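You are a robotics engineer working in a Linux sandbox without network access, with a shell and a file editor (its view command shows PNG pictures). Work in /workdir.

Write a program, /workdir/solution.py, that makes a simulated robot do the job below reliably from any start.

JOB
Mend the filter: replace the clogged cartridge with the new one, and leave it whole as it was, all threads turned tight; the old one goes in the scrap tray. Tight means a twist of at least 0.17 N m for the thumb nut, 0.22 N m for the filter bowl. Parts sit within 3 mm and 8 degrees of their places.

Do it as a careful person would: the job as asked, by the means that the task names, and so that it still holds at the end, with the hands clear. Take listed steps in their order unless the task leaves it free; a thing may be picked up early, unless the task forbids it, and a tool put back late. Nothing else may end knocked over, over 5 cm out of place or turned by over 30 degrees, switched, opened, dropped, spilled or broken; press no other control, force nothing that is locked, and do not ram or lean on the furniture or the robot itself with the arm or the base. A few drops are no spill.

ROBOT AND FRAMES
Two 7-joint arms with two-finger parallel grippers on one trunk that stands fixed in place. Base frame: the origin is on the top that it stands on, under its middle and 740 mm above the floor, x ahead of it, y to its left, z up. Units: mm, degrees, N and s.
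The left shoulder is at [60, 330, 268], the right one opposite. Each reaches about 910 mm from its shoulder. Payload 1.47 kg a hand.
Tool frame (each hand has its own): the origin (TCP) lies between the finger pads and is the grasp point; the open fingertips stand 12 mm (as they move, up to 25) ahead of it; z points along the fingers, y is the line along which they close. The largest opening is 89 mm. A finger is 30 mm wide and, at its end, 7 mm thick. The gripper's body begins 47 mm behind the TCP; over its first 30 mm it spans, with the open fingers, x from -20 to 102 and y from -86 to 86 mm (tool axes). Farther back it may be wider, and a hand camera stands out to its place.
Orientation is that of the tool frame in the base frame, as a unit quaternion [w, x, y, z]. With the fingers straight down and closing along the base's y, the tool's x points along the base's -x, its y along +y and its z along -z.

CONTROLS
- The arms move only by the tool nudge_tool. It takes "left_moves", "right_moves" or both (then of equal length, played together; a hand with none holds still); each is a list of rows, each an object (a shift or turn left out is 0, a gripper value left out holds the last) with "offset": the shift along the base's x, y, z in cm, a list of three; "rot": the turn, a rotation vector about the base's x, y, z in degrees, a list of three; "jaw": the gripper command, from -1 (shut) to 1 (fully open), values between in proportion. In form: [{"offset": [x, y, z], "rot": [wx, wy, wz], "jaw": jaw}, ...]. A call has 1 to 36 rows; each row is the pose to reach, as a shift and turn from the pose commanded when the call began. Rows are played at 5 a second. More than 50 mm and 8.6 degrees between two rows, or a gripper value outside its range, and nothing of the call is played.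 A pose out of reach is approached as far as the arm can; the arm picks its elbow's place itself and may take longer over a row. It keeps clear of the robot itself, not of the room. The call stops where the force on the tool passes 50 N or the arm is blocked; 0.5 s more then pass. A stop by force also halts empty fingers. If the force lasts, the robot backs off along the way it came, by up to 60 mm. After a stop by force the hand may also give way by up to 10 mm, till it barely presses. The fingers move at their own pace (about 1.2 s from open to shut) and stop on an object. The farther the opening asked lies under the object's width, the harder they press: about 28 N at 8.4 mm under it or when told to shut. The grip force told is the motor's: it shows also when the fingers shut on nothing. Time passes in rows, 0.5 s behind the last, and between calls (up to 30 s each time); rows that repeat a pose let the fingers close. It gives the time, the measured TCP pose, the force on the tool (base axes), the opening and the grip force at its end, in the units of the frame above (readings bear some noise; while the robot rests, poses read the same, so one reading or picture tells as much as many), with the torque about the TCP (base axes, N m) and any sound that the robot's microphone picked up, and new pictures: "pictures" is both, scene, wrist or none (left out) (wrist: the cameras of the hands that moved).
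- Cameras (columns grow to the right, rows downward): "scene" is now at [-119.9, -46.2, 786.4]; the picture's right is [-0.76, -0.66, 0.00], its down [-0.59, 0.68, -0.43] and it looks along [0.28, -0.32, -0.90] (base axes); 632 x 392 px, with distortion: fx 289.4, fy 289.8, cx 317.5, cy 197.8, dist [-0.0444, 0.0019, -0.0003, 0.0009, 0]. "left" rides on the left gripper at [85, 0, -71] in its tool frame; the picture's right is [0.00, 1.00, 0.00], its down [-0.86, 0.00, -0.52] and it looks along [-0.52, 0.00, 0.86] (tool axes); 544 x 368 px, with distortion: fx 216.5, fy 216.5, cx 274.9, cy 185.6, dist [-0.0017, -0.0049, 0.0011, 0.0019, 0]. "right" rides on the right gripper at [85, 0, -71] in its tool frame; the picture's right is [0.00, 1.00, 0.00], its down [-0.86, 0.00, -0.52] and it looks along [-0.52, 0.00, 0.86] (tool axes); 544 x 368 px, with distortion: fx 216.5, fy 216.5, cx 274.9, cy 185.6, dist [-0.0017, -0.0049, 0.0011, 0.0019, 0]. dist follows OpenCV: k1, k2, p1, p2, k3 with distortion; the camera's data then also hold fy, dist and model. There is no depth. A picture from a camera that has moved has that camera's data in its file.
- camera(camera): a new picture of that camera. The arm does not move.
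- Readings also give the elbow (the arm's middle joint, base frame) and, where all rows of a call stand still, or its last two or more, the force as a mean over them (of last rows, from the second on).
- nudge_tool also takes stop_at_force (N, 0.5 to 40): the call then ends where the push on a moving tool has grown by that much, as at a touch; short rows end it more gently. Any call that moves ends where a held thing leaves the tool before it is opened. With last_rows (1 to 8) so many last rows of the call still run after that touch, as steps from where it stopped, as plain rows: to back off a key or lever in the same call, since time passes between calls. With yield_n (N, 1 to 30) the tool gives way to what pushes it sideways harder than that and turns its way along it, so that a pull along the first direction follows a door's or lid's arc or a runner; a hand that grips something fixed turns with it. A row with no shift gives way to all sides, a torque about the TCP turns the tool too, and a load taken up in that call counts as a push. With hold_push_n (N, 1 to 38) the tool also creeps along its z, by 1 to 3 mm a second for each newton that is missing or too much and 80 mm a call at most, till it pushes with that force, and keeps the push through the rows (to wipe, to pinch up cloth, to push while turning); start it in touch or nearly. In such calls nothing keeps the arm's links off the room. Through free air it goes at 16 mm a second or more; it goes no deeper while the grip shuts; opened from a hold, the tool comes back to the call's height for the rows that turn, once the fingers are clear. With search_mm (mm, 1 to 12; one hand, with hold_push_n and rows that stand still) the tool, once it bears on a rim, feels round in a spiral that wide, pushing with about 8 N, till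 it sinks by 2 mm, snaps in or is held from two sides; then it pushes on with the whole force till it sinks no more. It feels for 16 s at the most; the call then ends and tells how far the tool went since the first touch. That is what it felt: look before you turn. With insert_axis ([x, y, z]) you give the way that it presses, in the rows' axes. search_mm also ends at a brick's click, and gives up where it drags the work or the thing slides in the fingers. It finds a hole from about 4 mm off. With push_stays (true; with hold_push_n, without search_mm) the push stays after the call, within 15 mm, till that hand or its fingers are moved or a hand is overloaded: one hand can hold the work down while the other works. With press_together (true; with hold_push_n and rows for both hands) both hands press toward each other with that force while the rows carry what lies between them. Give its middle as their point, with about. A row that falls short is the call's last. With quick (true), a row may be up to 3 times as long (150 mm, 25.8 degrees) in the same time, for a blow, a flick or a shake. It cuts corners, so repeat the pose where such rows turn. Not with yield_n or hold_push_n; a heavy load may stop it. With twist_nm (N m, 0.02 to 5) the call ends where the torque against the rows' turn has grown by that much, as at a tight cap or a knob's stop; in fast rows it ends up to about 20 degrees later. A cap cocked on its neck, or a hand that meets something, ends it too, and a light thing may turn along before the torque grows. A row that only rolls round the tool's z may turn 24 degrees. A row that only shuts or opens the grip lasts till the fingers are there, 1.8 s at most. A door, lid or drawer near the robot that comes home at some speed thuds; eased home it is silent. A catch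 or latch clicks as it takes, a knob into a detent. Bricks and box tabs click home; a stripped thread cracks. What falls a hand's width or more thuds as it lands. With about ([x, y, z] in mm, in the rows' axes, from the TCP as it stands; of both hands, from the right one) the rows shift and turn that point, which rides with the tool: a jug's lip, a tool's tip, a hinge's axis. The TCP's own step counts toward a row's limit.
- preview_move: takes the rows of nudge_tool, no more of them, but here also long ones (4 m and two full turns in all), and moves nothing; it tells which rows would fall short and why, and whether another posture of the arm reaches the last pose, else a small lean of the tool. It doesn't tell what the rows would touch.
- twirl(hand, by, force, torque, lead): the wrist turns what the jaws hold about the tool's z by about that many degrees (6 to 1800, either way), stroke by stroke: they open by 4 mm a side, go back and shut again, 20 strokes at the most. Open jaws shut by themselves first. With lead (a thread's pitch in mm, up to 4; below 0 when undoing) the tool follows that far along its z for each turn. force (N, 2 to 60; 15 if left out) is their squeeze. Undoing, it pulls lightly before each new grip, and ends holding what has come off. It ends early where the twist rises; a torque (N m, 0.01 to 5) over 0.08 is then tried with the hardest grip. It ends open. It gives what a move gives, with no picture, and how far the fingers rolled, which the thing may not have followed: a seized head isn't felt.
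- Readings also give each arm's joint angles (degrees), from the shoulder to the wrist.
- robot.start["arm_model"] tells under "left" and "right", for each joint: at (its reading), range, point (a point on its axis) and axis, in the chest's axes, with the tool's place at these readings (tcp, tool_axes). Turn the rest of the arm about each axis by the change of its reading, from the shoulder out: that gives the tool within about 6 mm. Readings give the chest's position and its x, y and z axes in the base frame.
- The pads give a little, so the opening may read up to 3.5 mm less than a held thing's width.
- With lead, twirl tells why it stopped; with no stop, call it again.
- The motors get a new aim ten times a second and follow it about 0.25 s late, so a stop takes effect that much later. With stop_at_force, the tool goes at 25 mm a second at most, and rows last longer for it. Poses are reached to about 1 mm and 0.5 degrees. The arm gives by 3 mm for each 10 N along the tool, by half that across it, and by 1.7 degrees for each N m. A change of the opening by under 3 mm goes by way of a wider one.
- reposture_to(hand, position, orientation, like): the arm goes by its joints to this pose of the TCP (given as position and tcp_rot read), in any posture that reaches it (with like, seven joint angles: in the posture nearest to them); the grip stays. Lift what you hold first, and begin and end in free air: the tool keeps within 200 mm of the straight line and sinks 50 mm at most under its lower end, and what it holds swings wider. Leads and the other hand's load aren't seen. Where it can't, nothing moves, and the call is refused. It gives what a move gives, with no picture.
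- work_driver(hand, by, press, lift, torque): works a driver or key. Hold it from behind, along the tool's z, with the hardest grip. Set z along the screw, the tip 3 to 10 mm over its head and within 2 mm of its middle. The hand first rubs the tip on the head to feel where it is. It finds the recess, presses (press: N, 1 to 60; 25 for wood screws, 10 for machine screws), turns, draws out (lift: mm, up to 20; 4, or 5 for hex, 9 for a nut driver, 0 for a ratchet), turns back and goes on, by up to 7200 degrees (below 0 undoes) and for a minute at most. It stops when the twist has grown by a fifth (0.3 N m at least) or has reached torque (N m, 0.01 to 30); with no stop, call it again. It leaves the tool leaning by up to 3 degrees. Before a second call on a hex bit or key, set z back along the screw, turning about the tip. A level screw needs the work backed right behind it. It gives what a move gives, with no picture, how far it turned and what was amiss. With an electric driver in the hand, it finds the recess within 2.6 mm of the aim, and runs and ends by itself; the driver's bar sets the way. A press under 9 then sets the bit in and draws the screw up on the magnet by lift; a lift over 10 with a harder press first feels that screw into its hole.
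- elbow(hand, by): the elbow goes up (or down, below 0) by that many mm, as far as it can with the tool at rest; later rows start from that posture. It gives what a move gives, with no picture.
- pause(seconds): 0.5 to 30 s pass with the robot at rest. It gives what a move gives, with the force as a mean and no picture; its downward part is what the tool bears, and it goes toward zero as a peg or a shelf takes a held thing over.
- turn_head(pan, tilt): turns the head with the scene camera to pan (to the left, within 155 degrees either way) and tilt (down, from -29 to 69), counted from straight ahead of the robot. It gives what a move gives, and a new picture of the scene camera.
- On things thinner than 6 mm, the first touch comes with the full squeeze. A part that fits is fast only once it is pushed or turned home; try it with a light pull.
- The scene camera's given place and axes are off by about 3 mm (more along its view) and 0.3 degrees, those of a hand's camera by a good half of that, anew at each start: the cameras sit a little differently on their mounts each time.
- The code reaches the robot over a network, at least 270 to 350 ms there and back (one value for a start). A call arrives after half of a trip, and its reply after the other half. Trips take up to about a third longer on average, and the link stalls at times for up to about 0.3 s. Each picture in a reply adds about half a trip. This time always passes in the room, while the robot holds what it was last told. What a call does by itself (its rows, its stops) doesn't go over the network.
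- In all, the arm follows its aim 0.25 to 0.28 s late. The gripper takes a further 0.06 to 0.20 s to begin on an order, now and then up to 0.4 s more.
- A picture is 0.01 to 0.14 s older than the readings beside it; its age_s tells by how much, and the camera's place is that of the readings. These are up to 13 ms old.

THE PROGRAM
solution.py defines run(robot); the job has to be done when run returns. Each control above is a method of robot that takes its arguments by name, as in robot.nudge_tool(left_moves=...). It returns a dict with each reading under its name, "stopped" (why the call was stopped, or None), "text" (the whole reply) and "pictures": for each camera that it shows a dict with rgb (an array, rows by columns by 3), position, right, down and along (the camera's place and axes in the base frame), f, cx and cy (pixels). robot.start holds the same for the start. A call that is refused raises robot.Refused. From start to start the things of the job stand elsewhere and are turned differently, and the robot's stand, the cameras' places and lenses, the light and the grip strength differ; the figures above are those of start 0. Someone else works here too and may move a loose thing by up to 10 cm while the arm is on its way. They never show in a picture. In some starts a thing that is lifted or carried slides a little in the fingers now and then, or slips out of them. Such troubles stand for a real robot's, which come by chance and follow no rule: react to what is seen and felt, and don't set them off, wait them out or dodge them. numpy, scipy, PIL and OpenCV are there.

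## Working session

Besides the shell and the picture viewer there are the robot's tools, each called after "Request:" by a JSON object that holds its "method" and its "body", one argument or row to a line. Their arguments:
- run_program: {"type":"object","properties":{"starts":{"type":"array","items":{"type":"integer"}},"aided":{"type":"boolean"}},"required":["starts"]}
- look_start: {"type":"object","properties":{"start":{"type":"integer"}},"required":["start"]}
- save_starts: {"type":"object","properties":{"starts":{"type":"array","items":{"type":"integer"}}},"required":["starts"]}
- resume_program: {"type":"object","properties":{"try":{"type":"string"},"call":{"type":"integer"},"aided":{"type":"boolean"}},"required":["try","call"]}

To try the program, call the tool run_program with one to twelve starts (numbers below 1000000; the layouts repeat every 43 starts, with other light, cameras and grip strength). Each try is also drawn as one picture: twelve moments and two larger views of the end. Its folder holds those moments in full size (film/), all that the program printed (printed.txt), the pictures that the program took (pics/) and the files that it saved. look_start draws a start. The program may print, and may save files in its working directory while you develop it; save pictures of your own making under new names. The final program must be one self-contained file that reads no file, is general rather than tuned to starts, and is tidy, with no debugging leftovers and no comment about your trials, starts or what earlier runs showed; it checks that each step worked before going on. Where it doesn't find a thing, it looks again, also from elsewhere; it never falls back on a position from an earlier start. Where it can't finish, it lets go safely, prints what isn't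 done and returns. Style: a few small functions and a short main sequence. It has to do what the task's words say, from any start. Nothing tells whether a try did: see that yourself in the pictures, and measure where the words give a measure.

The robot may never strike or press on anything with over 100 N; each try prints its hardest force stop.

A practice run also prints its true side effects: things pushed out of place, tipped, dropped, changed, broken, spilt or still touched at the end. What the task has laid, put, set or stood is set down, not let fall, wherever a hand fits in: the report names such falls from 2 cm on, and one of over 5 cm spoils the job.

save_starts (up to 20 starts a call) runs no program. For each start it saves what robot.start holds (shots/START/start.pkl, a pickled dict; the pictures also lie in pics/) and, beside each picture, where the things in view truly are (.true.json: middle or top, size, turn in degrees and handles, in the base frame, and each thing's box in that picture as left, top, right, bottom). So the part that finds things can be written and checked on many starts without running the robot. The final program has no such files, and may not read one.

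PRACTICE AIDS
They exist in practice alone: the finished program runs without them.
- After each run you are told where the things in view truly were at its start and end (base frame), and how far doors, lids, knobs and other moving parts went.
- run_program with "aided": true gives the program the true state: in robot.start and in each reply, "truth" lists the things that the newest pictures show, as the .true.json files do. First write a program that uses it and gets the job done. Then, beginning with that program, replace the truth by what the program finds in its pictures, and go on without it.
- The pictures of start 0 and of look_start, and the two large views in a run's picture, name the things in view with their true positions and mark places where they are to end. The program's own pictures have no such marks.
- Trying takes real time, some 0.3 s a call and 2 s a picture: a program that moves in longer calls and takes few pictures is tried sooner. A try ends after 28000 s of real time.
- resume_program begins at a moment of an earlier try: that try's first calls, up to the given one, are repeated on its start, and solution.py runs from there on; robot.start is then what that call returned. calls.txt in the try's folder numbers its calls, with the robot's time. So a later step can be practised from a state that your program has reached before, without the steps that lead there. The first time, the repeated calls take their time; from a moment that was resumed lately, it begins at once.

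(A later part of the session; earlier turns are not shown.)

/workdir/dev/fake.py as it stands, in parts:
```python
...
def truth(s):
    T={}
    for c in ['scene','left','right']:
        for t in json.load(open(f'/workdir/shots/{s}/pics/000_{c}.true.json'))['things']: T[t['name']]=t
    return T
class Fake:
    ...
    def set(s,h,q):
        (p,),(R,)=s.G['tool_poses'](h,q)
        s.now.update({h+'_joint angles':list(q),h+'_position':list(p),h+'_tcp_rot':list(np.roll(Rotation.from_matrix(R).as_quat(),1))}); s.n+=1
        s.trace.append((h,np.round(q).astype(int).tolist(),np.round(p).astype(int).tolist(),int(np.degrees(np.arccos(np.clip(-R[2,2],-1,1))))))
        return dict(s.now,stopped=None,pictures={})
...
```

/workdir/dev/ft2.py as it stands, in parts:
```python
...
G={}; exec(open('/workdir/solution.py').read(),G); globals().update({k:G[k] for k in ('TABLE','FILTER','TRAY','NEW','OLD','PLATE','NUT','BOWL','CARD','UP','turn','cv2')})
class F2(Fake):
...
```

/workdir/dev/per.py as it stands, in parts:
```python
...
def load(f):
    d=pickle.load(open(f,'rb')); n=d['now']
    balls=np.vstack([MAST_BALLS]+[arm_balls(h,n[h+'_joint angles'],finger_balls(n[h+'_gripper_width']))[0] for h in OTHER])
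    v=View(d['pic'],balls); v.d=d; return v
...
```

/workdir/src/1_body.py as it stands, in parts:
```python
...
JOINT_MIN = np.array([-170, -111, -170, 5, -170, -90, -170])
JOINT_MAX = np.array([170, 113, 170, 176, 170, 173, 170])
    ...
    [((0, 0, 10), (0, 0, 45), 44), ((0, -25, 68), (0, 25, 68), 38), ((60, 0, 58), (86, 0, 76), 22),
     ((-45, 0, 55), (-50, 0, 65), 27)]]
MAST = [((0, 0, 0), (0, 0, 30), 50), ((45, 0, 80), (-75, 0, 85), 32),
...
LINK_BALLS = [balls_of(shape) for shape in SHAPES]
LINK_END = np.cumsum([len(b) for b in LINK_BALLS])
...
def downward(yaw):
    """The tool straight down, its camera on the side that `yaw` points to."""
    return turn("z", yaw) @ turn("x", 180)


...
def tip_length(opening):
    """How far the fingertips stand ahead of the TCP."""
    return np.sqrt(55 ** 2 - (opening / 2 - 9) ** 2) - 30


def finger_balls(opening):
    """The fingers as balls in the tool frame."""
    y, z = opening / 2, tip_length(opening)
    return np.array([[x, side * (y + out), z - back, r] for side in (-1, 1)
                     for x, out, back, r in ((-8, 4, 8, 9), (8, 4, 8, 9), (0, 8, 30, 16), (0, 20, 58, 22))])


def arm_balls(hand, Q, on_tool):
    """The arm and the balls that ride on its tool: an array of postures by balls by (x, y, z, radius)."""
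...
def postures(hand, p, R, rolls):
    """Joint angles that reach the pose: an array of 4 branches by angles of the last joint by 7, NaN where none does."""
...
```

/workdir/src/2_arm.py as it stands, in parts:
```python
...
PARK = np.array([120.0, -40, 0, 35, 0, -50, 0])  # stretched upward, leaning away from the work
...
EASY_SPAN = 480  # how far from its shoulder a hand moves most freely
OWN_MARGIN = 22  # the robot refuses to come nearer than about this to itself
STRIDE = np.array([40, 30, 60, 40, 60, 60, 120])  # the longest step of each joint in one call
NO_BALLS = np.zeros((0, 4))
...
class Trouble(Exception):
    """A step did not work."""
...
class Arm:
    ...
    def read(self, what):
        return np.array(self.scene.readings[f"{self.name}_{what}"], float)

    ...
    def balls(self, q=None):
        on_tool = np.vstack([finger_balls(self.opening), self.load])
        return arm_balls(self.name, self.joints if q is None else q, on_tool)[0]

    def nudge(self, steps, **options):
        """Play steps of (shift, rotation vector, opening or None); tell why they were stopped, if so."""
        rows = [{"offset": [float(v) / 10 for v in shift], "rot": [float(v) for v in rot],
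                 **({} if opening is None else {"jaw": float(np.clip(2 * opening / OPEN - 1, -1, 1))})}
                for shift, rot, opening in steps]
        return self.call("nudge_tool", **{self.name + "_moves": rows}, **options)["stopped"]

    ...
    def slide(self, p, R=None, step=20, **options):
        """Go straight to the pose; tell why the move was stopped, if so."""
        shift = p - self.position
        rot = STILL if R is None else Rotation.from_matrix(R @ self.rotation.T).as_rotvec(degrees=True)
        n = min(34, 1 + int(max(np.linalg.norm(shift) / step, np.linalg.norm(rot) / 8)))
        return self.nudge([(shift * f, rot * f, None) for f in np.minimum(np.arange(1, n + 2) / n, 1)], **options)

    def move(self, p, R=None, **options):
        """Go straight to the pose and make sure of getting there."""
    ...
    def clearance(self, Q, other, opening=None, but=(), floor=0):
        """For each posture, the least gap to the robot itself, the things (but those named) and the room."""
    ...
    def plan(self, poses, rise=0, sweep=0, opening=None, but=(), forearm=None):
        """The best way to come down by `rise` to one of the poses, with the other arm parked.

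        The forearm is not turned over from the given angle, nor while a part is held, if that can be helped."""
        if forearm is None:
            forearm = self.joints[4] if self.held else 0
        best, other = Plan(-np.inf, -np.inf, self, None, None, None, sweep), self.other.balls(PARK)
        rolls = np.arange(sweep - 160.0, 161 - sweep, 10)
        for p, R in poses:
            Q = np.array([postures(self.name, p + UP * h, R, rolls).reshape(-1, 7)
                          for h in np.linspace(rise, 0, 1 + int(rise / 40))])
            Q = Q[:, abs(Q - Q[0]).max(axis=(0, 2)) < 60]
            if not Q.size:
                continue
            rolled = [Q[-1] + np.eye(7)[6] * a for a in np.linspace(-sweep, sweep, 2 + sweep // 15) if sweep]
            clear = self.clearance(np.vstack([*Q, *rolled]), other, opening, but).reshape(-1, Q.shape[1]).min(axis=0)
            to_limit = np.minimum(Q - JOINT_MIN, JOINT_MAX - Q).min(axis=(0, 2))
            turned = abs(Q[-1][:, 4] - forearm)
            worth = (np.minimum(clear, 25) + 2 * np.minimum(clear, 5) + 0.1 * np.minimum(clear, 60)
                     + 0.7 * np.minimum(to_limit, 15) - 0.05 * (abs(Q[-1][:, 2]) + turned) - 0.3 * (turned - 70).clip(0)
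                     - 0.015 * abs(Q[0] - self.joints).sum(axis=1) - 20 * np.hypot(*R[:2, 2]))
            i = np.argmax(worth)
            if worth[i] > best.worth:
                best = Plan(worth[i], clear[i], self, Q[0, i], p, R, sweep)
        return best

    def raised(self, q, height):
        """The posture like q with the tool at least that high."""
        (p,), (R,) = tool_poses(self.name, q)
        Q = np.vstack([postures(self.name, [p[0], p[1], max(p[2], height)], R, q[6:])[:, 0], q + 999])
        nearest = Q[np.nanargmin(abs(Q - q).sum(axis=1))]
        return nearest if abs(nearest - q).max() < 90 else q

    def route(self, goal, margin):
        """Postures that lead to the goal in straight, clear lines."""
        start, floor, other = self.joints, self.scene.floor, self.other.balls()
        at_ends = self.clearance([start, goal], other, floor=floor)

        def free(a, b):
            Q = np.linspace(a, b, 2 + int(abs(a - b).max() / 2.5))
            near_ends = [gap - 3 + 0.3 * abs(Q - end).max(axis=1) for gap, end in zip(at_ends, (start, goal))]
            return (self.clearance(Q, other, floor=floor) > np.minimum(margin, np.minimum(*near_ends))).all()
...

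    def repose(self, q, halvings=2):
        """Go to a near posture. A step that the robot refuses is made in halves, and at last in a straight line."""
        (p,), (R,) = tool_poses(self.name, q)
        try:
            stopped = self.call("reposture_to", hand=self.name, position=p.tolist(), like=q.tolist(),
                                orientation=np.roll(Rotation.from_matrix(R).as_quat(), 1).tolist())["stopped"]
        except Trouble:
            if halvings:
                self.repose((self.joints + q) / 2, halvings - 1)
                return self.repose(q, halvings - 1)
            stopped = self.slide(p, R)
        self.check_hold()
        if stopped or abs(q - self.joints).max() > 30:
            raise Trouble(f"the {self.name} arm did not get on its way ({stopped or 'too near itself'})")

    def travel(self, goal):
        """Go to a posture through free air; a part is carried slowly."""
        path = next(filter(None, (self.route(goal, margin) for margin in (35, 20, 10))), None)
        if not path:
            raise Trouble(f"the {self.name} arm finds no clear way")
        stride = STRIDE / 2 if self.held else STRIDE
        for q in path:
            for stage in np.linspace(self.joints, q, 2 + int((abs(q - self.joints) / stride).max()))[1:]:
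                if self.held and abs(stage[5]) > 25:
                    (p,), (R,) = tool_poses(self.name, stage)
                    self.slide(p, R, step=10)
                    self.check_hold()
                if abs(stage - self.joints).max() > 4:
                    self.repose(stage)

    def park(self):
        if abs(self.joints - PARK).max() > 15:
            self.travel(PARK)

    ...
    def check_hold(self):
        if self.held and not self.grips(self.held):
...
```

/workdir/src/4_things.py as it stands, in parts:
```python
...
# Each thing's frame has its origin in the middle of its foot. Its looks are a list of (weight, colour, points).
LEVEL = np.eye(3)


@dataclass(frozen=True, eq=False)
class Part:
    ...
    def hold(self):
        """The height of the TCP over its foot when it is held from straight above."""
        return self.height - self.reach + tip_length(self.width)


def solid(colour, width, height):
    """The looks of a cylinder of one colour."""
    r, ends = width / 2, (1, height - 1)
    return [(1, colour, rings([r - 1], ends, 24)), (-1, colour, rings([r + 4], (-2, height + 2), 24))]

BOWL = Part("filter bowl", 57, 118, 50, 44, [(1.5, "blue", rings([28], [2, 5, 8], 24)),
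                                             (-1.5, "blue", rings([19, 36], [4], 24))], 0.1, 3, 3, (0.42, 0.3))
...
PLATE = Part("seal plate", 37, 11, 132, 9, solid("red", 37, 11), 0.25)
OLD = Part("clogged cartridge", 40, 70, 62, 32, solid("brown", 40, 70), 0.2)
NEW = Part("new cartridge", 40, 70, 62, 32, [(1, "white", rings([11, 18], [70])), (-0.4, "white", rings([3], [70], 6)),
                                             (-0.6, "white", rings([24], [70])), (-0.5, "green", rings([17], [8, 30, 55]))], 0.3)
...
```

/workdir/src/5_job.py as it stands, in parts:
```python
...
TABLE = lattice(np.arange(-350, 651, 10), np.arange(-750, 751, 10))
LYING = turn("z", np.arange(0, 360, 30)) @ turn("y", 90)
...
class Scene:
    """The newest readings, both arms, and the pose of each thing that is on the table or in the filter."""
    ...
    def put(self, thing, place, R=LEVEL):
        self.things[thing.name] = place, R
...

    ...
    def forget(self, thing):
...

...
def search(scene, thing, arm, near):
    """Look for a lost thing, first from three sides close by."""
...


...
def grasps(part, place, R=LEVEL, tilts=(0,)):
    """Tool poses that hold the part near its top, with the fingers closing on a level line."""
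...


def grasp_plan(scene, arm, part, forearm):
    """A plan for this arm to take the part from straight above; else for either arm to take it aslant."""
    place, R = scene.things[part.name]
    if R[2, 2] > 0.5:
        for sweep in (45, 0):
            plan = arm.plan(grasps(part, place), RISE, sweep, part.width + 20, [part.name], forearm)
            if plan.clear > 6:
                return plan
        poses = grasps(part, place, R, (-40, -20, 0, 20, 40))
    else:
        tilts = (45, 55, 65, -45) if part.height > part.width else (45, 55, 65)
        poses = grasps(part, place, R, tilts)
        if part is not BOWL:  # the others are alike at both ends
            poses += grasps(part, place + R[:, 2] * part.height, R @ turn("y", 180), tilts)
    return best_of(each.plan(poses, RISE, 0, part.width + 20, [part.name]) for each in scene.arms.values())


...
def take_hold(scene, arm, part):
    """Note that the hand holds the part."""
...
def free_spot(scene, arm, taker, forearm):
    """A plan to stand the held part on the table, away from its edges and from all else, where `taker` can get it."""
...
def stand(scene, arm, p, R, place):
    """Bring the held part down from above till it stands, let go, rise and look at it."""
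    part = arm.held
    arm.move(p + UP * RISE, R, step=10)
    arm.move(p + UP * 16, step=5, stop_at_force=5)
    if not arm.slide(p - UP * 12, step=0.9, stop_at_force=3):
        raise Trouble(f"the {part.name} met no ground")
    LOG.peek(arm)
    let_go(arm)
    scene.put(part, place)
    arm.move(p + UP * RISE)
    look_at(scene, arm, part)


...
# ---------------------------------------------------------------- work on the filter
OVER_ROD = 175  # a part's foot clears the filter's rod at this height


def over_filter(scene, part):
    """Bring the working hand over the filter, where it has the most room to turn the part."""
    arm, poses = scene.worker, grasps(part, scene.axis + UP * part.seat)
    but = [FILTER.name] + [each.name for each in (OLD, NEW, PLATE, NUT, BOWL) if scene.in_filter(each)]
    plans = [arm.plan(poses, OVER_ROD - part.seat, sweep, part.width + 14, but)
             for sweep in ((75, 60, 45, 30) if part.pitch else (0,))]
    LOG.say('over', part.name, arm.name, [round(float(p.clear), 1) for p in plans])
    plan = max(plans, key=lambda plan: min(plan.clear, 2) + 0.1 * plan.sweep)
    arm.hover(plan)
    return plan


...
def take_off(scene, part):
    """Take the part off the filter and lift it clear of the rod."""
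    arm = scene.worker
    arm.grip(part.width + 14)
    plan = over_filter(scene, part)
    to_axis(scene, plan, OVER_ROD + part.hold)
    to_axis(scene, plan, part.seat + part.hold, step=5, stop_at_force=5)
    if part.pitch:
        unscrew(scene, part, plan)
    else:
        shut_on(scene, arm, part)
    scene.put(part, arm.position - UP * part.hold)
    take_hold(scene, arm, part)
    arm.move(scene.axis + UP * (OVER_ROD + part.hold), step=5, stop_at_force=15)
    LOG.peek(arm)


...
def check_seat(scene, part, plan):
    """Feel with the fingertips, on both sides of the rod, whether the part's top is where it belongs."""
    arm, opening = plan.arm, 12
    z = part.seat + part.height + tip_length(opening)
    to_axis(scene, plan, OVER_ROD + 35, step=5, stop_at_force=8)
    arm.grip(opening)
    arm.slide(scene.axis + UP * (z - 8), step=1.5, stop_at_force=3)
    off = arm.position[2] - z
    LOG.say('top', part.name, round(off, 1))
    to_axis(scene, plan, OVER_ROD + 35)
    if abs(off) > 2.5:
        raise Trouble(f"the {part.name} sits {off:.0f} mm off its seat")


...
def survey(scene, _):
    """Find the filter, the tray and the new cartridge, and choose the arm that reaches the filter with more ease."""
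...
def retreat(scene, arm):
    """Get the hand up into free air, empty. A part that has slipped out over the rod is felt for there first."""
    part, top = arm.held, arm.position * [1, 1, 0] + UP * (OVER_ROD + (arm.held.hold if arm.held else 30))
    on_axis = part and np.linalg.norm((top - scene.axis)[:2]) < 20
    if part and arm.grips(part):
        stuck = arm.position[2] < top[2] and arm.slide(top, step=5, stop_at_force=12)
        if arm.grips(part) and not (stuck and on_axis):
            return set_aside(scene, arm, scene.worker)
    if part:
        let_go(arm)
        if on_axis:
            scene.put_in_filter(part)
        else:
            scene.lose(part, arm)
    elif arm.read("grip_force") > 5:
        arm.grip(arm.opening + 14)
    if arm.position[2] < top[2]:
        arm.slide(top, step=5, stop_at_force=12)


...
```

```bash
cd /workdir; tail -40 solution.py; cat dev/bx.sh dev/build.sh; cat dev/per.py; cat dev/pk.py; cat dev/ft2.py
```

```text
                if fr.f_code.co_name not in ('call', 'nudge', '<lambda>', 'run', '<module>', '_run_code', '_run_module_code', 'run_path', '_run_module_as_main', 'real_run'): names.append(fr.f_code.co_name)
                fr = fr.f_back
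            where = '<'.join(names[:4])
            h = k.get('hand') or k.get('camera') or ('left' if 'left_moves' in k else 'right')
            me = _sys._getframe(1).f_locals.get('self'); rows = k.get(h + '_moves')
            if SLIP and rows and me.held and len(rows) >= 8 and not {'hold_push_n', 'twist_nm'} & set(k) and k.get('stop_at_force') not in (3, 8) and 'roll' not in names and RNG.random() < SLIP:
                i = RNG.integers(2, len(rows) - 2); jaw = 2 * (me.held.width + 5) / 89 - 1
                k[h + '_moves'] = rows[:i] + [dict(row, jaw=jaw) for row in rows[i:i + 4]]
                s._r.nudge_tool(**k); s._r.pause(seconds=0.5)
                r = s._r.nudge_tool(**{h + '_moves': [dict(jaw=jaw)]}); s.note(r)
                s.say('INJECT', me.held.name, where, r[h + '_position'])
                return dict(r, stopped='the held thing left the tool')
            try: r = getattr(s._r, name)(**k)
            except s.Refused as e:
                s.say(s.n, name, where, 'REFUSED', e); raise
            s.note(r)
            for c, p in r.get('pictures', {}).items():
                s.np += 1
                _pk.dump(dict(pic=p, cam=c, call=s.n, where=where, now=dict(s.now), known=dict(s.truth)), open(f'p{s.n:03d}{c[0]}.pkl', 'wb'))
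            if h + '_position' in r and name != 'camera':
                R = Rotation.from_quat(np.roll(r[h + '_tcp_rot'], -1)).as_matrix()
                opts = {a: b for a, b in k.items() if a not in ('left_moves', 'right_moves', 'hand', 'position', 'orientation', 'like')}
                extra = {a: b for a, b in r.items() if not a.startswith(('left_', 'right_', 'chest', 'head', 'stop', 'left joints', 'right joints')) and a not in ('t', 'text', 'truth', 'pictures')}
                s.say(s.n, f"t{r['t']:.0f}", h[0], where, np.array(r[h + '_position']), 'yaw%.0f tilt%.0f' % (np.degrees(np.arctan2(R[1, 0], R[0, 0])), np.degrees(np.arccos(min(1, -R[2, 2])))),
                      'F', np.array(r.get(h + '_mean force', r[h + '_contact_force'])), 'Tz', r[h + '_torque'][2], 'w', r[h + '_gripper_width'], r[h + '_grip_force'],
                      'q', np.round(r[h + '_joint angles']).astype(int).tolist() if name == 'reposture_to' or extra else '', ('qerr%.0f' % abs(np.array(k['like']) - r[h + '_joint angles']).max()) if 'like' in k else '',
                      opts or '', (r['stopped'] or '')[:75].replace('stopped in row', 'STOP'), str(extra)[:230] if extra else '', r.get(h + " joints allow a turn about the tool's z of", ''))
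            else:
                s.say(s.n, name, h, where, s.changes() if name == 'camera' else r['text'][:300])
            return r
        return f
real_run = run
def run(robot):
    global LOG
    LOG = Logged(robot)
    t0 = _time.process_time()
    try: real_run(LOG); LOG.say('END')
    except Exception as e:
        import traceback; LOG.say('CRASH', traceback.format_exc()); print('CRASH', repr(e)[:200])
    finally: LOG.say('cpu', round(_time.process_time() - t0, 1))
cd /workdir; cat src/1_body.py src/2_arm.py src/3_see.py src/4_things.py src/5_job.py $1 dev/log.py > solution.py; python3 -c "exec(open('solution.py').read())"
cd /workdir; cat src/1_body.py src/2_arm.py src/3_see.py src/4_things.py src/5_job.py dev/log.py > solution.py; python3 -c "exec(open('solution.py').read())"
import sys,glob,time,itertools; sys.path.insert(0,'/workdir/dev')
from pk import *
exec(open('/workdir/src/1_body.py').read()); UP=np.array([0,0,1.]); STILL=np.zeros(3)
exec(open('/workdir/src/3_see.py').read())
np.set_printoptions(precision=2,suppress=True,linewidth=200)
def load(f):
    d=pickle.load(open(f,'rb')); n=d['now']
    balls=np.vstack([MAST_BALLS]+[arm_balls(h,n[h+'_joint angles'],finger_balls(n[h+'_gripper_width']))[0] for h in OTHER])
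    v=View(d['pic'],balls); v.d=d; return v
def paint(v):
    out=np.zeros(v.depth.shape+(3,))+60
    for c,col in dict(grey=(130,130,130),white=(255,255,255),cream=(255,220,170),green=(0,160,0),black=(0,0,0),blue=(0,80,255),red=(255,0,0),brown=(150,80,0),yellow=(255,255,0)).items():
        a=v.colours[c][...,None]; out=out*(1-a)+a*col
    e=cv2.morphologyEx(np.uint8(v.depth<4000),cv2.MORPH_GRADIENT,np.ones((2,2)))>0; out[e]=(255,0,255)
    return out
def true(K,n):
    t=K.get(n); return None if t is None else np.array(t.get('centre',t.get('top')))*[1,1,0]
import sys,cv2,numpy as np,pickle
# pk.py cols scale pkl-files...  (sheet of logged pictures)
def sheet(ims,c,names=None,k=1,out='/workdir/v.png'):
    L=[]
    for i,im in enumerate(ims):
        if im.ndim==2: im=np.dstack([im]*3)
        im=cv2.resize(np.ascontiguousarray(im[...,::-1]).astype(np.uint8),(int(ims[0].shape[1]*k),int(ims[0].shape[0]*k)),interpolation=cv2.INTER_AREA if k<1 else cv2.INTER_CUBIC)
        if names: cv2.putText(im,names[i],(3,14),0,.5,(0,0,255),1)
        L.append(im)
    while len(L)%c: L.append(L[0]*0)
    cv2.imwrite(out,np.vstack([np.hstack(L[i:i+c]) for i in range(0,len(L),c)]))
if __name__=='__main__':
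    fs=sys.argv[3:]
    sheet([pickle.load(open(f,'rb'))['pic']['rgb'] for f in fs],int(sys.argv[1]),[f.replace('runs/','')[:-4] for f in fs],float(sys.argv[2]))
"""Offline run of solution.py with a kinematic fake and stubbed sight: checks planning and typos."""
import sys,time,os; sys.path.insert(0,'/workdir/dev')
from fake import *
G={}; exec(open('/workdir/solution.py').read(),G); globals().update({k:G[k] for k in ('TABLE','FILTER','TRAY','NEW','OLD','PLATE','NUT','BOWL','CARD','UP','turn','cv2')})
class F2(Fake):
    def nudge_tool(s,left_moves=None,right_moves=None,**k):
        h='left' if left_moves else 'right'; rows=left_moves or right_moves
        prev=np.zeros(6)
        for r in rows:
            cur=np.r_[np.array(r['offset'])*10,r['rot']]; d=cur-prev; prev=cur
            assert np.linalg.norm(d[:3])<=50 and np.linalg.norm(d[3:])<=(24 if np.linalg.norm(d[3:5])<1e-6 else 8.6),d
        names=[];fr=sys._getframe(1);part=None
        while fr:
            names.append(fr.f_code.co_name); part=part or fr.f_locals.get('part'); fr=fr.f_back
        stop=None
        if 'held_fast' in names:
            s.k=getattr(s,'k',0)+1
            if 'start_thread' in names or s.k%3: return dict(s.now,stopped='force',pictures={})
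        elif 'twist_nm' in k and 'hold_push_n' not in k:
            s.j=getattr(s,'j',0)+1
            if k['twist_nm']>.1 or s.j%3==0: return dict(s.now,stopped='the torque grew',pictures={})
        elif k.get('stop_at_force')==3 and 'move' not in names:
            back=12 if 'stand' in names else 8
            if 'lower_onto' not in names or np.linalg.norm(np.diff([r['offset'] for r in rows[:2]],axis=0))<.2:
                rows=[dict(rows[-1],offset=list(np.array(rows[-1]['offset'])+[0,0,back/10]))]; stop='force'
        r=super().nudge_tool(**{h+'_moves':rows})
        if s.now[h+'_gripper_width']<1 and part: s.now[h+'_gripper_width']=part.width-.5
        pass
        return dict(s.now,stopped=stop,pictures={})
class V:
    def sample(s,c,P,pts=None):
        if pts is not None: return np.ones(3),np.ones(3)
        T=S; F=np.array(T['filter bowl']['centre']); sg=np.sign(T['filter bowl']['yaw'])
        g=((P[:,0]-F[0])*sg<200)&((P[:,0]-F[0])*sg>-500)&(P[:,1]*np.sign(F[1])>-430)&(P[:,0]>-200)
        g&=(abs(P-F)[:,:2]>[45,85]).any(1)
        for b in ((0,0),(60,330),(60,-330)): g&=np.linalg.norm(P[:,:2]-b,axis=1)>65
        return g[:,None]*1.,None
    def hide(s,b): pass
class L:
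    def say(s,*a):
        if a[0] in ('spot','fetch','over','TROUBLE'): print('  ',*[x[:5] if i==1 and isinstance(x,str) else np.round(x).astype(int).tolist() if isinstance(x,np.ndarray) else x for i,x in enumerate(a)],end=';')
    def peek(s,a): pass
    def seen(s,t,sc,p,R,b=''): return sc,p,R
def fit(views,looks,places,rots,step,swing=0):
    if len(views)==1: return 1,places[len(places)//2],rots[0]
    F=np.array(S['filter bowl']['centre'])*[1,1,0]
    if looks is CARD.looks: return (1,np.array(S['leaflet']['centre'])*[1,1,0],turn('z',S['leaflet']['yaw'])) if 'leaflet' in S else (0,None,None)
    return 1,(F if looks is FILTER.looks else F+[0,-330*np.sign(S['filter bowl']['yaw']),0] if looks is TRAY.looks else np.array(S['new cartridge']['centre'])*[1,1,0]),np.eye(3)
G['LOG']=L(); G['fit']=fit; G['Scene'].view=lambda s,a:V()
for s in map(int,sys.argv[1:]):
    r=F2(s,G); S=truth(s); t=time.time()
    try: G['real_run'](r)
    except G['Trouble'] as e:
        import traceback; print('TROUBLE',e,[f.name for f in traceback.extract_tb(e.__traceback__)])
    print('\n',s,'calls',r.n,'cpu',round(time.time()-t,1),flush=True)
```

```bash
cd /workdir; cat > dev/g1.py <<'EOF'
import pickle,re,numpy as np
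d=pickle.load(open('runs/021_start14/prev.pkl','rb'))
tab={}
for q,op,z,yaw,ds,t in d:
    m=re.search(r'row (\d+): ([^;]*); short by ([\d.]+)',t)
    v=(ds[int(m[1])-1]+float(m[3])) if m else 0
    why='' if not m or 'other arm' in m[2] else '*'
    tab.setdefault((round(q[0]),op),{}).setdefault(z,{})[yaw]='%d%s'%(v,why)
for k,t in tab.items():
    print(k, list(next(iter(t.values()))))
    for z,r in t.items(): print('  ',z,list(r.values()))
EOF
python3 dev/g1.py
```

```text
(118, 39) [-90, -60, -30, 0, 30, 60]
   146 ['121', '133', '133', '118', '133', '131']
   170 ['121', '133', '133', '118', '127', '127']
   205 ['118', '130', '130', '119', '143', '141']
   250 ['109', '0', '0', '112', '136', '134']
   290 ['0', '0', '0', '0', '110', '109']
(118, 71) [-90, -60, -30, 0, 30, 60]
   146 ['121', '134', '134', '119', '143', '140']
   170 ['121', '134', '134', '119', '141', '139']
   205 ['118', '130', '131', '126', '155', '153']
   250 ['115', '0', '0', '117', '139', '137']
   290 ['113', '0', '0', '114', '124', '124']
(63, 39) [-60, 0]
   146 ['129', '119']
   170 ['129', '121']
   205 ['125', '123']
   250 ['0', '117']
   290 ['0', '0']
(63, 71) [-60, 0]
   146 ['129', '120']
   170 ['129', '121']
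   205 ['125', '129']
   250 ['0', '122']
   290 ['0', '117']
(0, 39) [-60, 0]
   146 ['152', '163']
   170 ['152', '163']
   205 ['147', '157']
   250 ['135', '122']
   290 ['130', '120']
(0, 71) [-60, 0]
   146 ['152', '163']
   170 ['152', '163']
   205 ['147', '157']
   250 ['140', '126']
   290 ['139', '125']
(-59, 39) [-60, 0]
   146 ['188', '179']
   170 ['188', '182']
   205 ['184', '189']
   250 ['155', '187']
   290 ['147', '169']
(-59, 71) [-60, 0]
   146 ['188', '179']
   170 ['188', '184']
   205 ['184', '197']
   250 ['155', '194']
   290 ['143', '177']
```

```bash
cd /workdir; cat > dev/g2.py <<'EOF'
import pickle,re,numpy as np
exec(open('src/1_body.py').read())
UP=np.array([0,0,1.])
d=pickle.load(open('runs/021_start14/prev.pkl','rb'))
base = np.array([60., 330, 0]); u = np.array([90., -110, 0]); u /= np.linalg.norm(u)
tab={}
for q,op,z,yaw,ds,t in d:
    m=re.search(r'row (\d+): ([^;]*); short by ([\d.]+)',t)
    v=(ds[int(m[1])-1]+float(m[3])) if m else 103
    p=base+u*v+UP*z
    Q=postures('right',p,downward(yaw),np.arange(-160.,161,10)).reshape(-1,7)
    Q=Q[~np.isnan(Q).any(1)]; qq=Q[np.argmin(abs(Q[:,2]-18)+abs(Q[:,4]))]
    a=arm_balls('right',qq,finger_balls(op))[0]; b=arm_balls('left',q,finger_balls(89))[0]
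    g=np.linalg.norm(a[:,None,:3]-b[None,:,:3],axis=2)-a[:,None,3]-b[None,:,3]
    i,j=np.unravel_index(g.argmin(),g.shape)
    tab.setdefault((round(q[0]),op),{}).setdefault(z,{})[yaw]='%s%d(%d,%d)'%('' if m else '<',g.min(),i,j)
print(LINK_END)
for k,t in tab.items():
    print(k, list(next(iter(t.values()))))
    for z,r in t.items(): print('  ',z,' '.join(r.values()))
print(LINK_BALLS[0]);print(LINK_BALLS[6])
EOF
python3 dev/g2.py
```

```text
[ 9 15 21 28 35 41 51]
(118, 39) [-90, -60, -30, 0, 30, 60]
   146 13(50,4) 9(50,4) 13(50,4) 13(43,4) 22(43,4) 21(43,4)
   170 10(50,6) 6(50,6) 9(50,6) 11(43,6) 13(43,6) 15(43,6)
   205 9(50,6) 4(50,6) 8(50,6) 12(43,6) 29(43,6) 29(43,6)
   250 16(58,6) <7(50,6) <10(50,6) 12(54,6) 24(54,6) 25(54,6)
   290 <22(55,6) <33(55,6) <28(51,6) <19(51,6) 16(54,6) 18(54,6)
(118, 71) [-90, -60, -30, 0, 30, 60]
   146 13(50,4) 10(50,4) 14(50,4) 14(43,4) 20(54,3) 21(54,3)
   170 10(50,6) 7(50,6) 10(50,6) 12(43,6) 15(54,4) 18(54,4)
   205 9(50,6) 4(50,6) 9(50,6) 19(54,6) 29(54,6) 31(54,6)
   250 19(58,6) <7(50,6) <10(50,6) 10(54,6) 13(54,6) 16(54,6)
   290 25(55,6) <34(50,12) <28(51,6) 20(51,6) 19(54,6) 22(54,6)
(63, 39) [-60, 0]
   146 5(50,4) 14(43,4)
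   170 2(50,6) 14(43,6)
   205 0(50,6) 16(43,6)
   250 <7(50,6) 17(54,6)
   290 <33(55,6) <19(51,6)
(63, 71) [-60, 0]
   146 5(50,4) 15(43,4)
   170 2(50,6) 14(43,6)
   205 0(50,6) 21(54,6)
   250 <7(50,6) 15(54,6)
   290 <35(55,7) 23(51,6)
(0, 39) [-60, 0]
   146 0(49,8) 9(49,8)
   170 -6(50,8) 2(50,8)
   205 -7(50,8) 0(50,8)
   250 5(58,8) -3(50,10)
   290 9(55,8) 7(51,8)
(0, 71) [-60, 0]
   146 0(49,8) 9(49,8)
   170 -6(50,8) 2(50,8)
   205 -7(50,8) 0(50,8)
   250 10(58,8) 0(50,10)
   290 14(55,8) 11(51,8)
(-59, 39) [-60, 0]
   146 7(50,8) 16(43,8)
   170 0(50,8) 12(43,8)
   205 -1(50,8) 20(43,8)
   250 1(50,10) 22(54,8)
   290 16(50,10) 21(54,8)
(-59, 71) [-60, 0]
   146 7(50,8) 16(43,8)
   170 0(50,8) 14(43,8)
   205 -1(50,8) 22(54,8)
   250 1(50,10) 19(54,8)
   290 14(50,10) 17(54,10)
[[   0.     0.  -260.    49. ]
 [   0.     0.  -208.    49. ]
 [   0.     0.  -156.    49. ]
 [   0.     0.  -104.    49. ]
 [   0.     0.   -52.    49. ]
 [   0.     0.     0.    49. ]
 [   0.     0.     0.    52. ]
 [   0.    32.5    0.    52. ]
 [   0.    65.     0.    52. ]]
[[  0.   0.  10.  44.]
 [  0.   0.  45.  44.]
 [  0. -25.  68.  38.]
 [  0.   0.  68.  38.]
 [  0.  25.  68.  38.]
 [ 60.   0.  58.  22.]
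 [ 73.   0.  67.  22.]
 [ 86.   0.  76.  22.]
 [-45.   0.  55.  27.]
 [-50.   0.  65.  27.]]
```

```bash
cd /workdir; python3 - <<'EOF'
s=open('src/1_body.py').read()
s=s.replace("((-45, 0, 55), (-50, 0, 65), 27)]]","((-35, 0, 50), (-38, 0, 62), 27)]]")
s=s.replace("for x, out, back, r in ((-8, 4, 8, 9), (8, 4, 8, 9), (0, 8, 30, 16), (0, 20, 58, 22))])",
"for x, out, back, r in ((-8, 4, 8, 9), (8, 4, 8, 9), (0, 8, 30, 16), (0, 20, 58, 22),\n                                             (0, 32 - y / 4, 80, 22))])")
open('src/1_body.py','w').write(s)
EOF
python3 dev/g2.py | head -26
```

```text
[ 9 15 21 28 35 41 51]
(118, 39) [-90, -60, -30, 0, 30, 60]
   146 19(49,6) 21(50,4) 24(50,4) 13(43,4) 17(55,4) 19(55,4)
   170 16(50,6) 17(50,6) 19(50,6) 11(43,6) 10(55,4) 14(55,4)
   205 15(45,6) 17(50,6) 19(50,6) 12(43,6) 23(55,6) 25(55,6)
   250 16(59,6) <17(50,6) <19(50,6) 12(54,6) 23(55,6) 25(54,6)
   290 <22(56,6) <33(56,6) <28(51,6) <19(51,6) 16(54,6) 18(54,6)
(118, 71) [-90, -60, -30, 0, 30, 60]
   146 19(49,6) 22(50,4) 24(50,4) 11(55,4) 15(55,4) 17(55,4)
   170 16(50,6) 18(50,6) 20(50,6) 12(43,6) 14(55,4) 17(55,4)
   205 15(45,6) 17(50,6) 20(50,6) 14(55,6) 23(55,6) 26(55,6)
   250 19(59,6) <17(50,6) <19(50,6) 10(54,6) 13(54,6) 16(54,6)
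   290 25(56,6) <36(56,6) <28(51,6) 20(51,6) 19(54,6) 22(54,6)
(63, 39) [-60, 0]
   146 17(50,4) 14(43,4)
   170 13(50,6) 14(43,6)
   205 12(50,6) 16(43,6)
   250 <17(50,6) 17(54,6)
   290 <33(56,6) <19(51,6)
(63, 71) [-60, 0]
   146 17(50,4) 12(55,4)
   170 13(50,6) 14(43,6)
   205 12(50,6) 17(55,6)
   250 <17(50,6) 15(54,6)
   290 <35(56,7) 23(51,6)
(0, 39) [-60, 0]
```

```bash
cd /workdir; python3 - <<'EOF'
import re
s=open('src/2_arm.py').read()
def rep(a,b):
    global s
    assert s.count(a)==1,(s.count(a),a)
    s=s.replace(a,b)
rep("OWN_MARGIN = 22 ","OWN_MARGIN = 25 ")
rep("""        rolls = np.arange(sweep - 160.0, 161 - sweep, 10)
""","""        rolls = np.arange(sweep - 160.0, 161 - sweep, 10)
        sweeps = np.outer(np.linspace(-sweep, sweep, 1 + int(np.ceil(sweep / 13))), np.eye(7)[6])
""")
rep("""                          for h in np.linspace(rise, 0, 1 + int(rise / 40))])""",
"""                          for h in np.linspace(rise, 0, 1 + int(np.ceil(rise / 55)))])""")
rep("""            rolled = [Q[-1] + np.eye(7)[6] * a for a in np.linspace(-sweep, sweep, 2 + sweep // 15) if sweep]
            clear = self.clearance(np.vstack([*Q, *rolled]), other, opening, but).reshape(-1, Q.shape[1]).min(axis=0)
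""","""            rolled = (Q + sweeps[:, None, None]).reshape(-1, 7)
            clear = self.clearance(rolled, other, opening, but).reshape(-1, Q.shape[1]).min(axis=0)
""")
rep('''    def nudge(self, steps''','''    def distance_to(self, q):
        """How far the arm, from the elbow on, is from where it would be in this posture."""
        return np.linalg.norm((self.balls(q) - self.balls())[LINK_END[1]:], axis=1).max()

    def nudge(self, steps''')
rep("if stopped or abs(q - self.joints).max() > 30:","if stopped or self.distance_to(q) > 110:")
rep("if abs(stage - self.joints).max() > 4:","if self.distance_to(stage) > 20:")
a=s.index("    def route(self, goal, margin):"); b=s.index("    def repose(")
s=s[:a]+'''    def routes(self, goal):
        """Give lists of postures that lead to the goal in straight, clear lines: first the low and plain ones."""
        start, floor, other = self.joints, self.scene.floor, self.other.balls()
        at_ends = self.clearance([start, goal], other, floor=floor)

        def free(a, b):
            Q = np.linspace(a, b, 2 + int(abs(a - b).max() / 2.5))
            near_ends = [gap - 3 + 0.3 * abs(Q - end).max(axis=1) for gap, end in zip(at_ends, (start, goal))]
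            return (self.clearance(Q, other, floor=floor) > np.minimum(margin, np.minimum(*near_ends))).all()

        def shortened(path):
            last = next(i for i in range(len(path) - 1, 0, -1) if i == 1 or free(path[0], path[i]))
            return [path[last]] + (shortened(path[last:]) if last < len(path) - 1 else [])

        for margin in (14, 7) if self.held else (35, 20, 10):
            for height in (0, 200, 260, 330, 420):
                path = [start, self.raised(start, height), self.raised(goal, height), goal]
                if all(map(free, path, path[1:])):
                    yield shortened(path)
            for path in self.detours(start, goal, free):
                yield shortened(path)

    def detours(self, start, goal, free):
        """Grow trees of free steps at random from both postures; give each path by which they meet."""
        trees = [[[start]], [[goal]]]
        for i in range(1200):
            grown, met = trees[i % 2], trees[1 - i % 2]
            aim = start + (goal - start) * self.random.random() + self.random.normal(0, 15 + i / 12, 7)
            branch = min(grown, key=lambda b: np.linalg.norm(b[-1] - aim))
            q = branch[-1] + (aim - branch[-1]) * min(1, 30 / abs(aim - branch[-1]).max())
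            q = np.clip(q, JOINT_MIN, JOINT_MAX)
            if free(branch[-1], q):
                grown.append(branch + [q])
                nearest = min(met, key=lambda b: np.linalg.norm(b[-1] - q))
                if free(q, nearest[-1]):
                    path = branch + [q] + nearest[::-1]
                    yield path[::-1] if i % 2 else path

'''+s[b:]
rep("path = next(filter(None, (self.route(goal, margin) for margin in (35, 20, 10))), None)","path = next(self.routes(goal), None)")
open('src/2_arm.py','w').write(s)
EOF
cat dev/fake.py; for r in runs/020_start*; do echo $r; grep -c . $r/log.txt; done | paste - - | head -20
```

```text
import pickle, numpy as np, json
from scipy.spatial.transform import Rotation
def truth(s):
    T={}
    for c in ['scene','left','right']:
        for t in json.load(open(f'/workdir/shots/{s}/pics/000_{c}.true.json'))['things']: T[t['name']]=t
    return T
class Fake:
    class Refused(Exception): pass
    def __init__(s,start,G):
        s.G=G; s.start=pickle.load(open(f'/workdir/shots/{start}/start.pkl','rb')); s.now={k:v for k,v in s.start.items()}; s.n=0; s.trace=[]
    def set(s,h,q):
        (p,),(R,)=s.G['tool_poses'](h,q)
        s.now.update({h+'_joint angles':list(q),h+'_position':list(p),h+'_tcp_rot':list(np.roll(Rotation.from_matrix(R).as_quat(),1))}); s.n+=1
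        s.trace.append((h,np.round(q).astype(int).tolist(),np.round(p).astype(int).tolist(),int(np.degrees(np.arccos(np.clip(-R[2,2],-1,1))))))
        return dict(s.now,stopped=None,pictures={})
    def reposture_to(s,hand,position,orientation,like): return s.set(hand,np.array(like))
    def camera(s,camera): return dict(s.now,pictures={camera:None})
    def nudge_tool(s,left_moves=None,right_moves=None,**k):
        h='left' if left_moves else 'right'; rows=left_moves or right_moves; assert len(rows)<=36
        q=np.array(s.now[h+'_joint angles']); (p0,),(R0,)=s.G['tool_poses'](h,q)
        for r in rows:
            p=p0+np.array(r['offset'])*10; R=Rotation.from_rotvec(r['rot'],degrees=True).as_matrix()@R0
            for it in range(6):
                P,RR=s.G['tool_poses'](h,np.vstack([q,q+np.eye(7)*.01]))
                e=np.c_[p-P,Rotation.from_matrix(R@RR.transpose(0,2,1)).as_rotvec()*300]
                J=(e[0]-e[1:]).T/.01
                q=np.clip(q+np.linalg.lstsq(J,e[0],rcond=1e-3)[0].clip(-15,15),s.G['JOINT_MIN']-5,s.G['JOINT_MAX']+5)
            if 'jaw' in r: s.now[h+'_gripper_width']=(r['jaw']+1)*44.5
        return s.set(h,q)
runs/020_start10	452
runs/020_start11	469
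runs/020_start12	894
runs/020_start13	786
runs/020_start14	498
runs/020_start18	455
runs/020_start2	728
runs/020_start24	361
runs/020_start27	408
runs/020_start4	465
runs/020_start5	403
runs/020_start7	542
```

```bash
cd /workdir; python3 - <<'EOF'
s=open('src/4_things.py').read()
def rep(a,b):
    global s
    assert s.count(a)==1,(s.count(a),a)
    s=s.replace(a,b)
rep('''        return self.height - self.reach + tip_length(self.width)
''','''        return self.height - self.reach + tip_length(self.width)

    @property
    def over(self):
        """The height of the TCP at which it clears the filter's rod, even if it has slid down to the fingertips."""
        return ROD + 8 + self.height + tip_length(self.width)
''')
rep("LEVEL = np.eye(3)\n","LEVEL = np.eye(3)\nROD = 157  # the height of the filter's rod\n")
s=s.replace("40, 70, 62, 32,","40, 70, 62, 38,")
open('src/4_things.py','w').write(s)
s=open('src/5_job.py').read()
rep('''OVER_ROD = 175  # a part's foot clears the filter's rod at this height


''','')
rep("plans = [arm.plan(poses, OVER_ROD - part.seat, sweep,","plans = [arm.plan(poses, part.over - part.seat - part.hold, sweep,")
s=s.replace("scene.axis + UP * (OVER_ROD + part.hold)","scene.axis + UP * part.over").replace("OVER_ROD + part.hold","part.over").replace("OVER_ROD + 35","ROD + 53")
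rep("UP * (OVER_ROD + (arm.held.hold if arm.held else 30))","UP * (arm.held.over if arm.held else ROD + 48)")
rep('''    arm.move(p + UP * 16, step=5, stop_at_force=5)
    if not arm.slide(p - UP * 12, step=0.9, stop_at_force=3):
        raise Trouble(f"the {part.name} met no ground")
''','''    touched = arm.slide(p + UP * 16, step=4, stop_at_force=3) or arm.slide(p - UP * 12, step=0.9, stop_at_force=3)
    arm.check_hold()
    if not touched or arm.position[2] > p[2] + part.reach + 3:
        raise Trouble(f"the {part.name} did not come to stand")
''')
rep("poses = grasps(part, place, R, (-40, -20, 0, 20, 40))","poses = grasps(part, place, R, (-40, -20, 0, 20, 40) if part.height > part.width else (-20, 0, 20))")
open('src/5_job.py','w').write(s)
EOF
grep -n OVER_ROD src/*; sh dev/build.sh
cat > dev/ly.py <<'EOF'
import sys,time; sys.path.insert(0,'/workdir/dev')
import types
a=sys.argv; sys.argv=a[:1]
exec(open('/workdir/dev/ft2.py').read())
globals().update({k:G[k] for k in G if k not in('LOG','run','fit') and not k.startswith('_')})
class Q(L):
    def say(s,*a): pass
G['LOG']=Q()
rng=np.random.default_rng(1)
for s in map(int,a[1:]):
    r=F2(s,G); S=truth(s); sc=Scene(r); survey(sc,None); sc.worker.other.park()
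    for k in range(8):
        part=[BOWL,NEW][k%2]; old=sc.things[part.name]; sc.forget(part)
        pts=TABLE[(sc.free>40)&(np.linalg.norm(TABLE-sc.axis,axis=1)<300)]; m=pts[rng.integers(len(pts))]+UP*part.width/2
        R=LYING[rng.integers(12)]; sc.put(part,m-R[:,2]*part.height/2,R)
        t=time.time(); pl=grasp_plan(sc,sc.worker,part,0)
        if pl.q is None: print(s,part.name,m,'none'); continue
        arm=pl.arm; r.set(arm.name,pl.q); sc.readings.update(r.now); arm.slide(pl.p,pl.R); r.now[arm.name+'_gripper_width']=part.width; sc.readings.update(r.now)
        take_hold(sc,arm,part); p2,spot=free_spot(sc,arm,sc.worker,0)
        print(s,part.name[:6],m,'axis',R[:2,2],arm.name[0],'clear %.0f tilt %.0f'%(pl.clear,arm.tilt),np.round(pl.q).astype(int),'| spot',spot,'%.0f'%p2.clear,np.round(p2.q).astype(int) if p2.q is not None else None,'%.0fs'%(time.time()-t))
        arm.held,arm.load=None,NO_BALLS; sc.put(part,*old); r.set(arm.name,PARK); sc.readings.update(r.now)
EOF
python3 dev/ly.py 0 3
```

```text
0 filter [-80.   90.   28.5] axis [-1.  0.] l clear -35 tilt 65 [ 90 -25  44 142  -2  72 -50] | spot [ 130. -110.    0.] 23 [-24  67  90 128  -3  56 -90] 4s
0 new ca [100.  60.  20.] axis [ 0.9 -0.5] l clear -18 tilt 45 [-32  10  95 132  15  87  30] | spot [ 130. -110.    0.] 28 [   5   27   62  114   18   72 -120] 5s
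0 filter [-150.  -140.    28.5] axis [0.9 0.5] r clear -19 tilt 65 [ 69 -47  39 156  50  82  50] | spot [160. -30.   0.] 23 [  39   10    1  121   37  104 -150] 10s
0 new ca [ 120. -150.   20.] axis [ 0.9 -0.5] l clear 36 tilt 65 [67 20  8 99 15 79 40] | spot [ 130. -110.    0.] 18 [  63   53    4   61   26  126 -150] 4s
0 filter [-120.    40.    28.5] axis [0. 1.] r clear -7 tilt 45 [ 79  39  39  83  -3 106  30] | spot [160. -30.   0.] 23 [  -1   19   66  111    4  101 -150] 9s
0 new ca [ 130. -160.   20.] axis [-0.9  0.5] l clear 33 tilt 65 [66 23  9 96 14 80 40] | spot [ 130. -110.    0.] 18 [  63   53    4   61   26  126 -150] 4s
0 filter [-110.  -310.    28.5] axis [-0. -1.] r clear 22 tilt -45 [-103  -41  -28  161  -37  101  160] | spot [160. -30.   0.] 23 [-65  77 112 155 -27  60 120] 8s
0 new ca [-120.  100.   20.] axis [-0.5  0.9] r clear -3 tilt 65 [ 64  46  70  90 -35  99  20] | spot [160.  30.   0.] 18 [  42   64   63   68  -28  138 -150] 11s
3 filter [260.  230.   28.5] axis [-1.  0.] r clear -1 tilt 65 [ 68  23  16  99 -36  61 -80] | spot [230. 230.   0.] 14 [ 25  17  45 146  -7 -42 -10] 2s
3 new ca [-10. 170.  20.] axis [1. 0.] l clear 35 tilt 65 [150 -46 -11 161 -22  85 -30] | spot [320. 160.   0.] 18 [  87  -67  -90  143   -6   66 -100] 2s
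3 filter [330.  120.   28.5] axis [-0. -1.] l clear -49 tilt 65 [ 147   22 -102  128    3   74  -50] | spot [320. 160.   0.] 23 [ -17   19   28  111   24  109 -150] 2s
3 new ca [320. 130.  20.] axis [-1.  0.] r clear 14 tilt 65 [ 121   14  -55  121  -18   43 -100] | spot [230. 230.   0.] 5 [ 26  27  45 146  -3 -48 -20] 3s
3 filter [310.  270.   28.5] axis [0. 1.] l clear 54 tilt 65 [ -4 -41  -7 161  22  66  70] | spot [320. 160.   0.] 23 [   0    8    0  123   37  104 -150] 2s
3 new ca [210. 270.  20.] axis [-0. -1.] r clear 34 tilt 65 [ 83  16  -8 114  19  27 150] | spot [250. 170.   0.] 10 [137  30 -65 156   2 -51  30] 6s
3 filter [ 20.  440.   28.5] axis [0. 1.] l clear 4 tilt 65 [-102  -45    2  160   -3   90  -10] | spot [320. 160.   0.] 23 [ -97   51   98  142   12   71 -110] 2s
3 new ca [ 20. 450.  20.] axis [-0.9  0.5] l clear -11 tilt 45 [ 89  32 139 154   0  92  30] | spot [320. 160.   0.] 28 [ -39    7   54  124   19   90 -150] 2s
```

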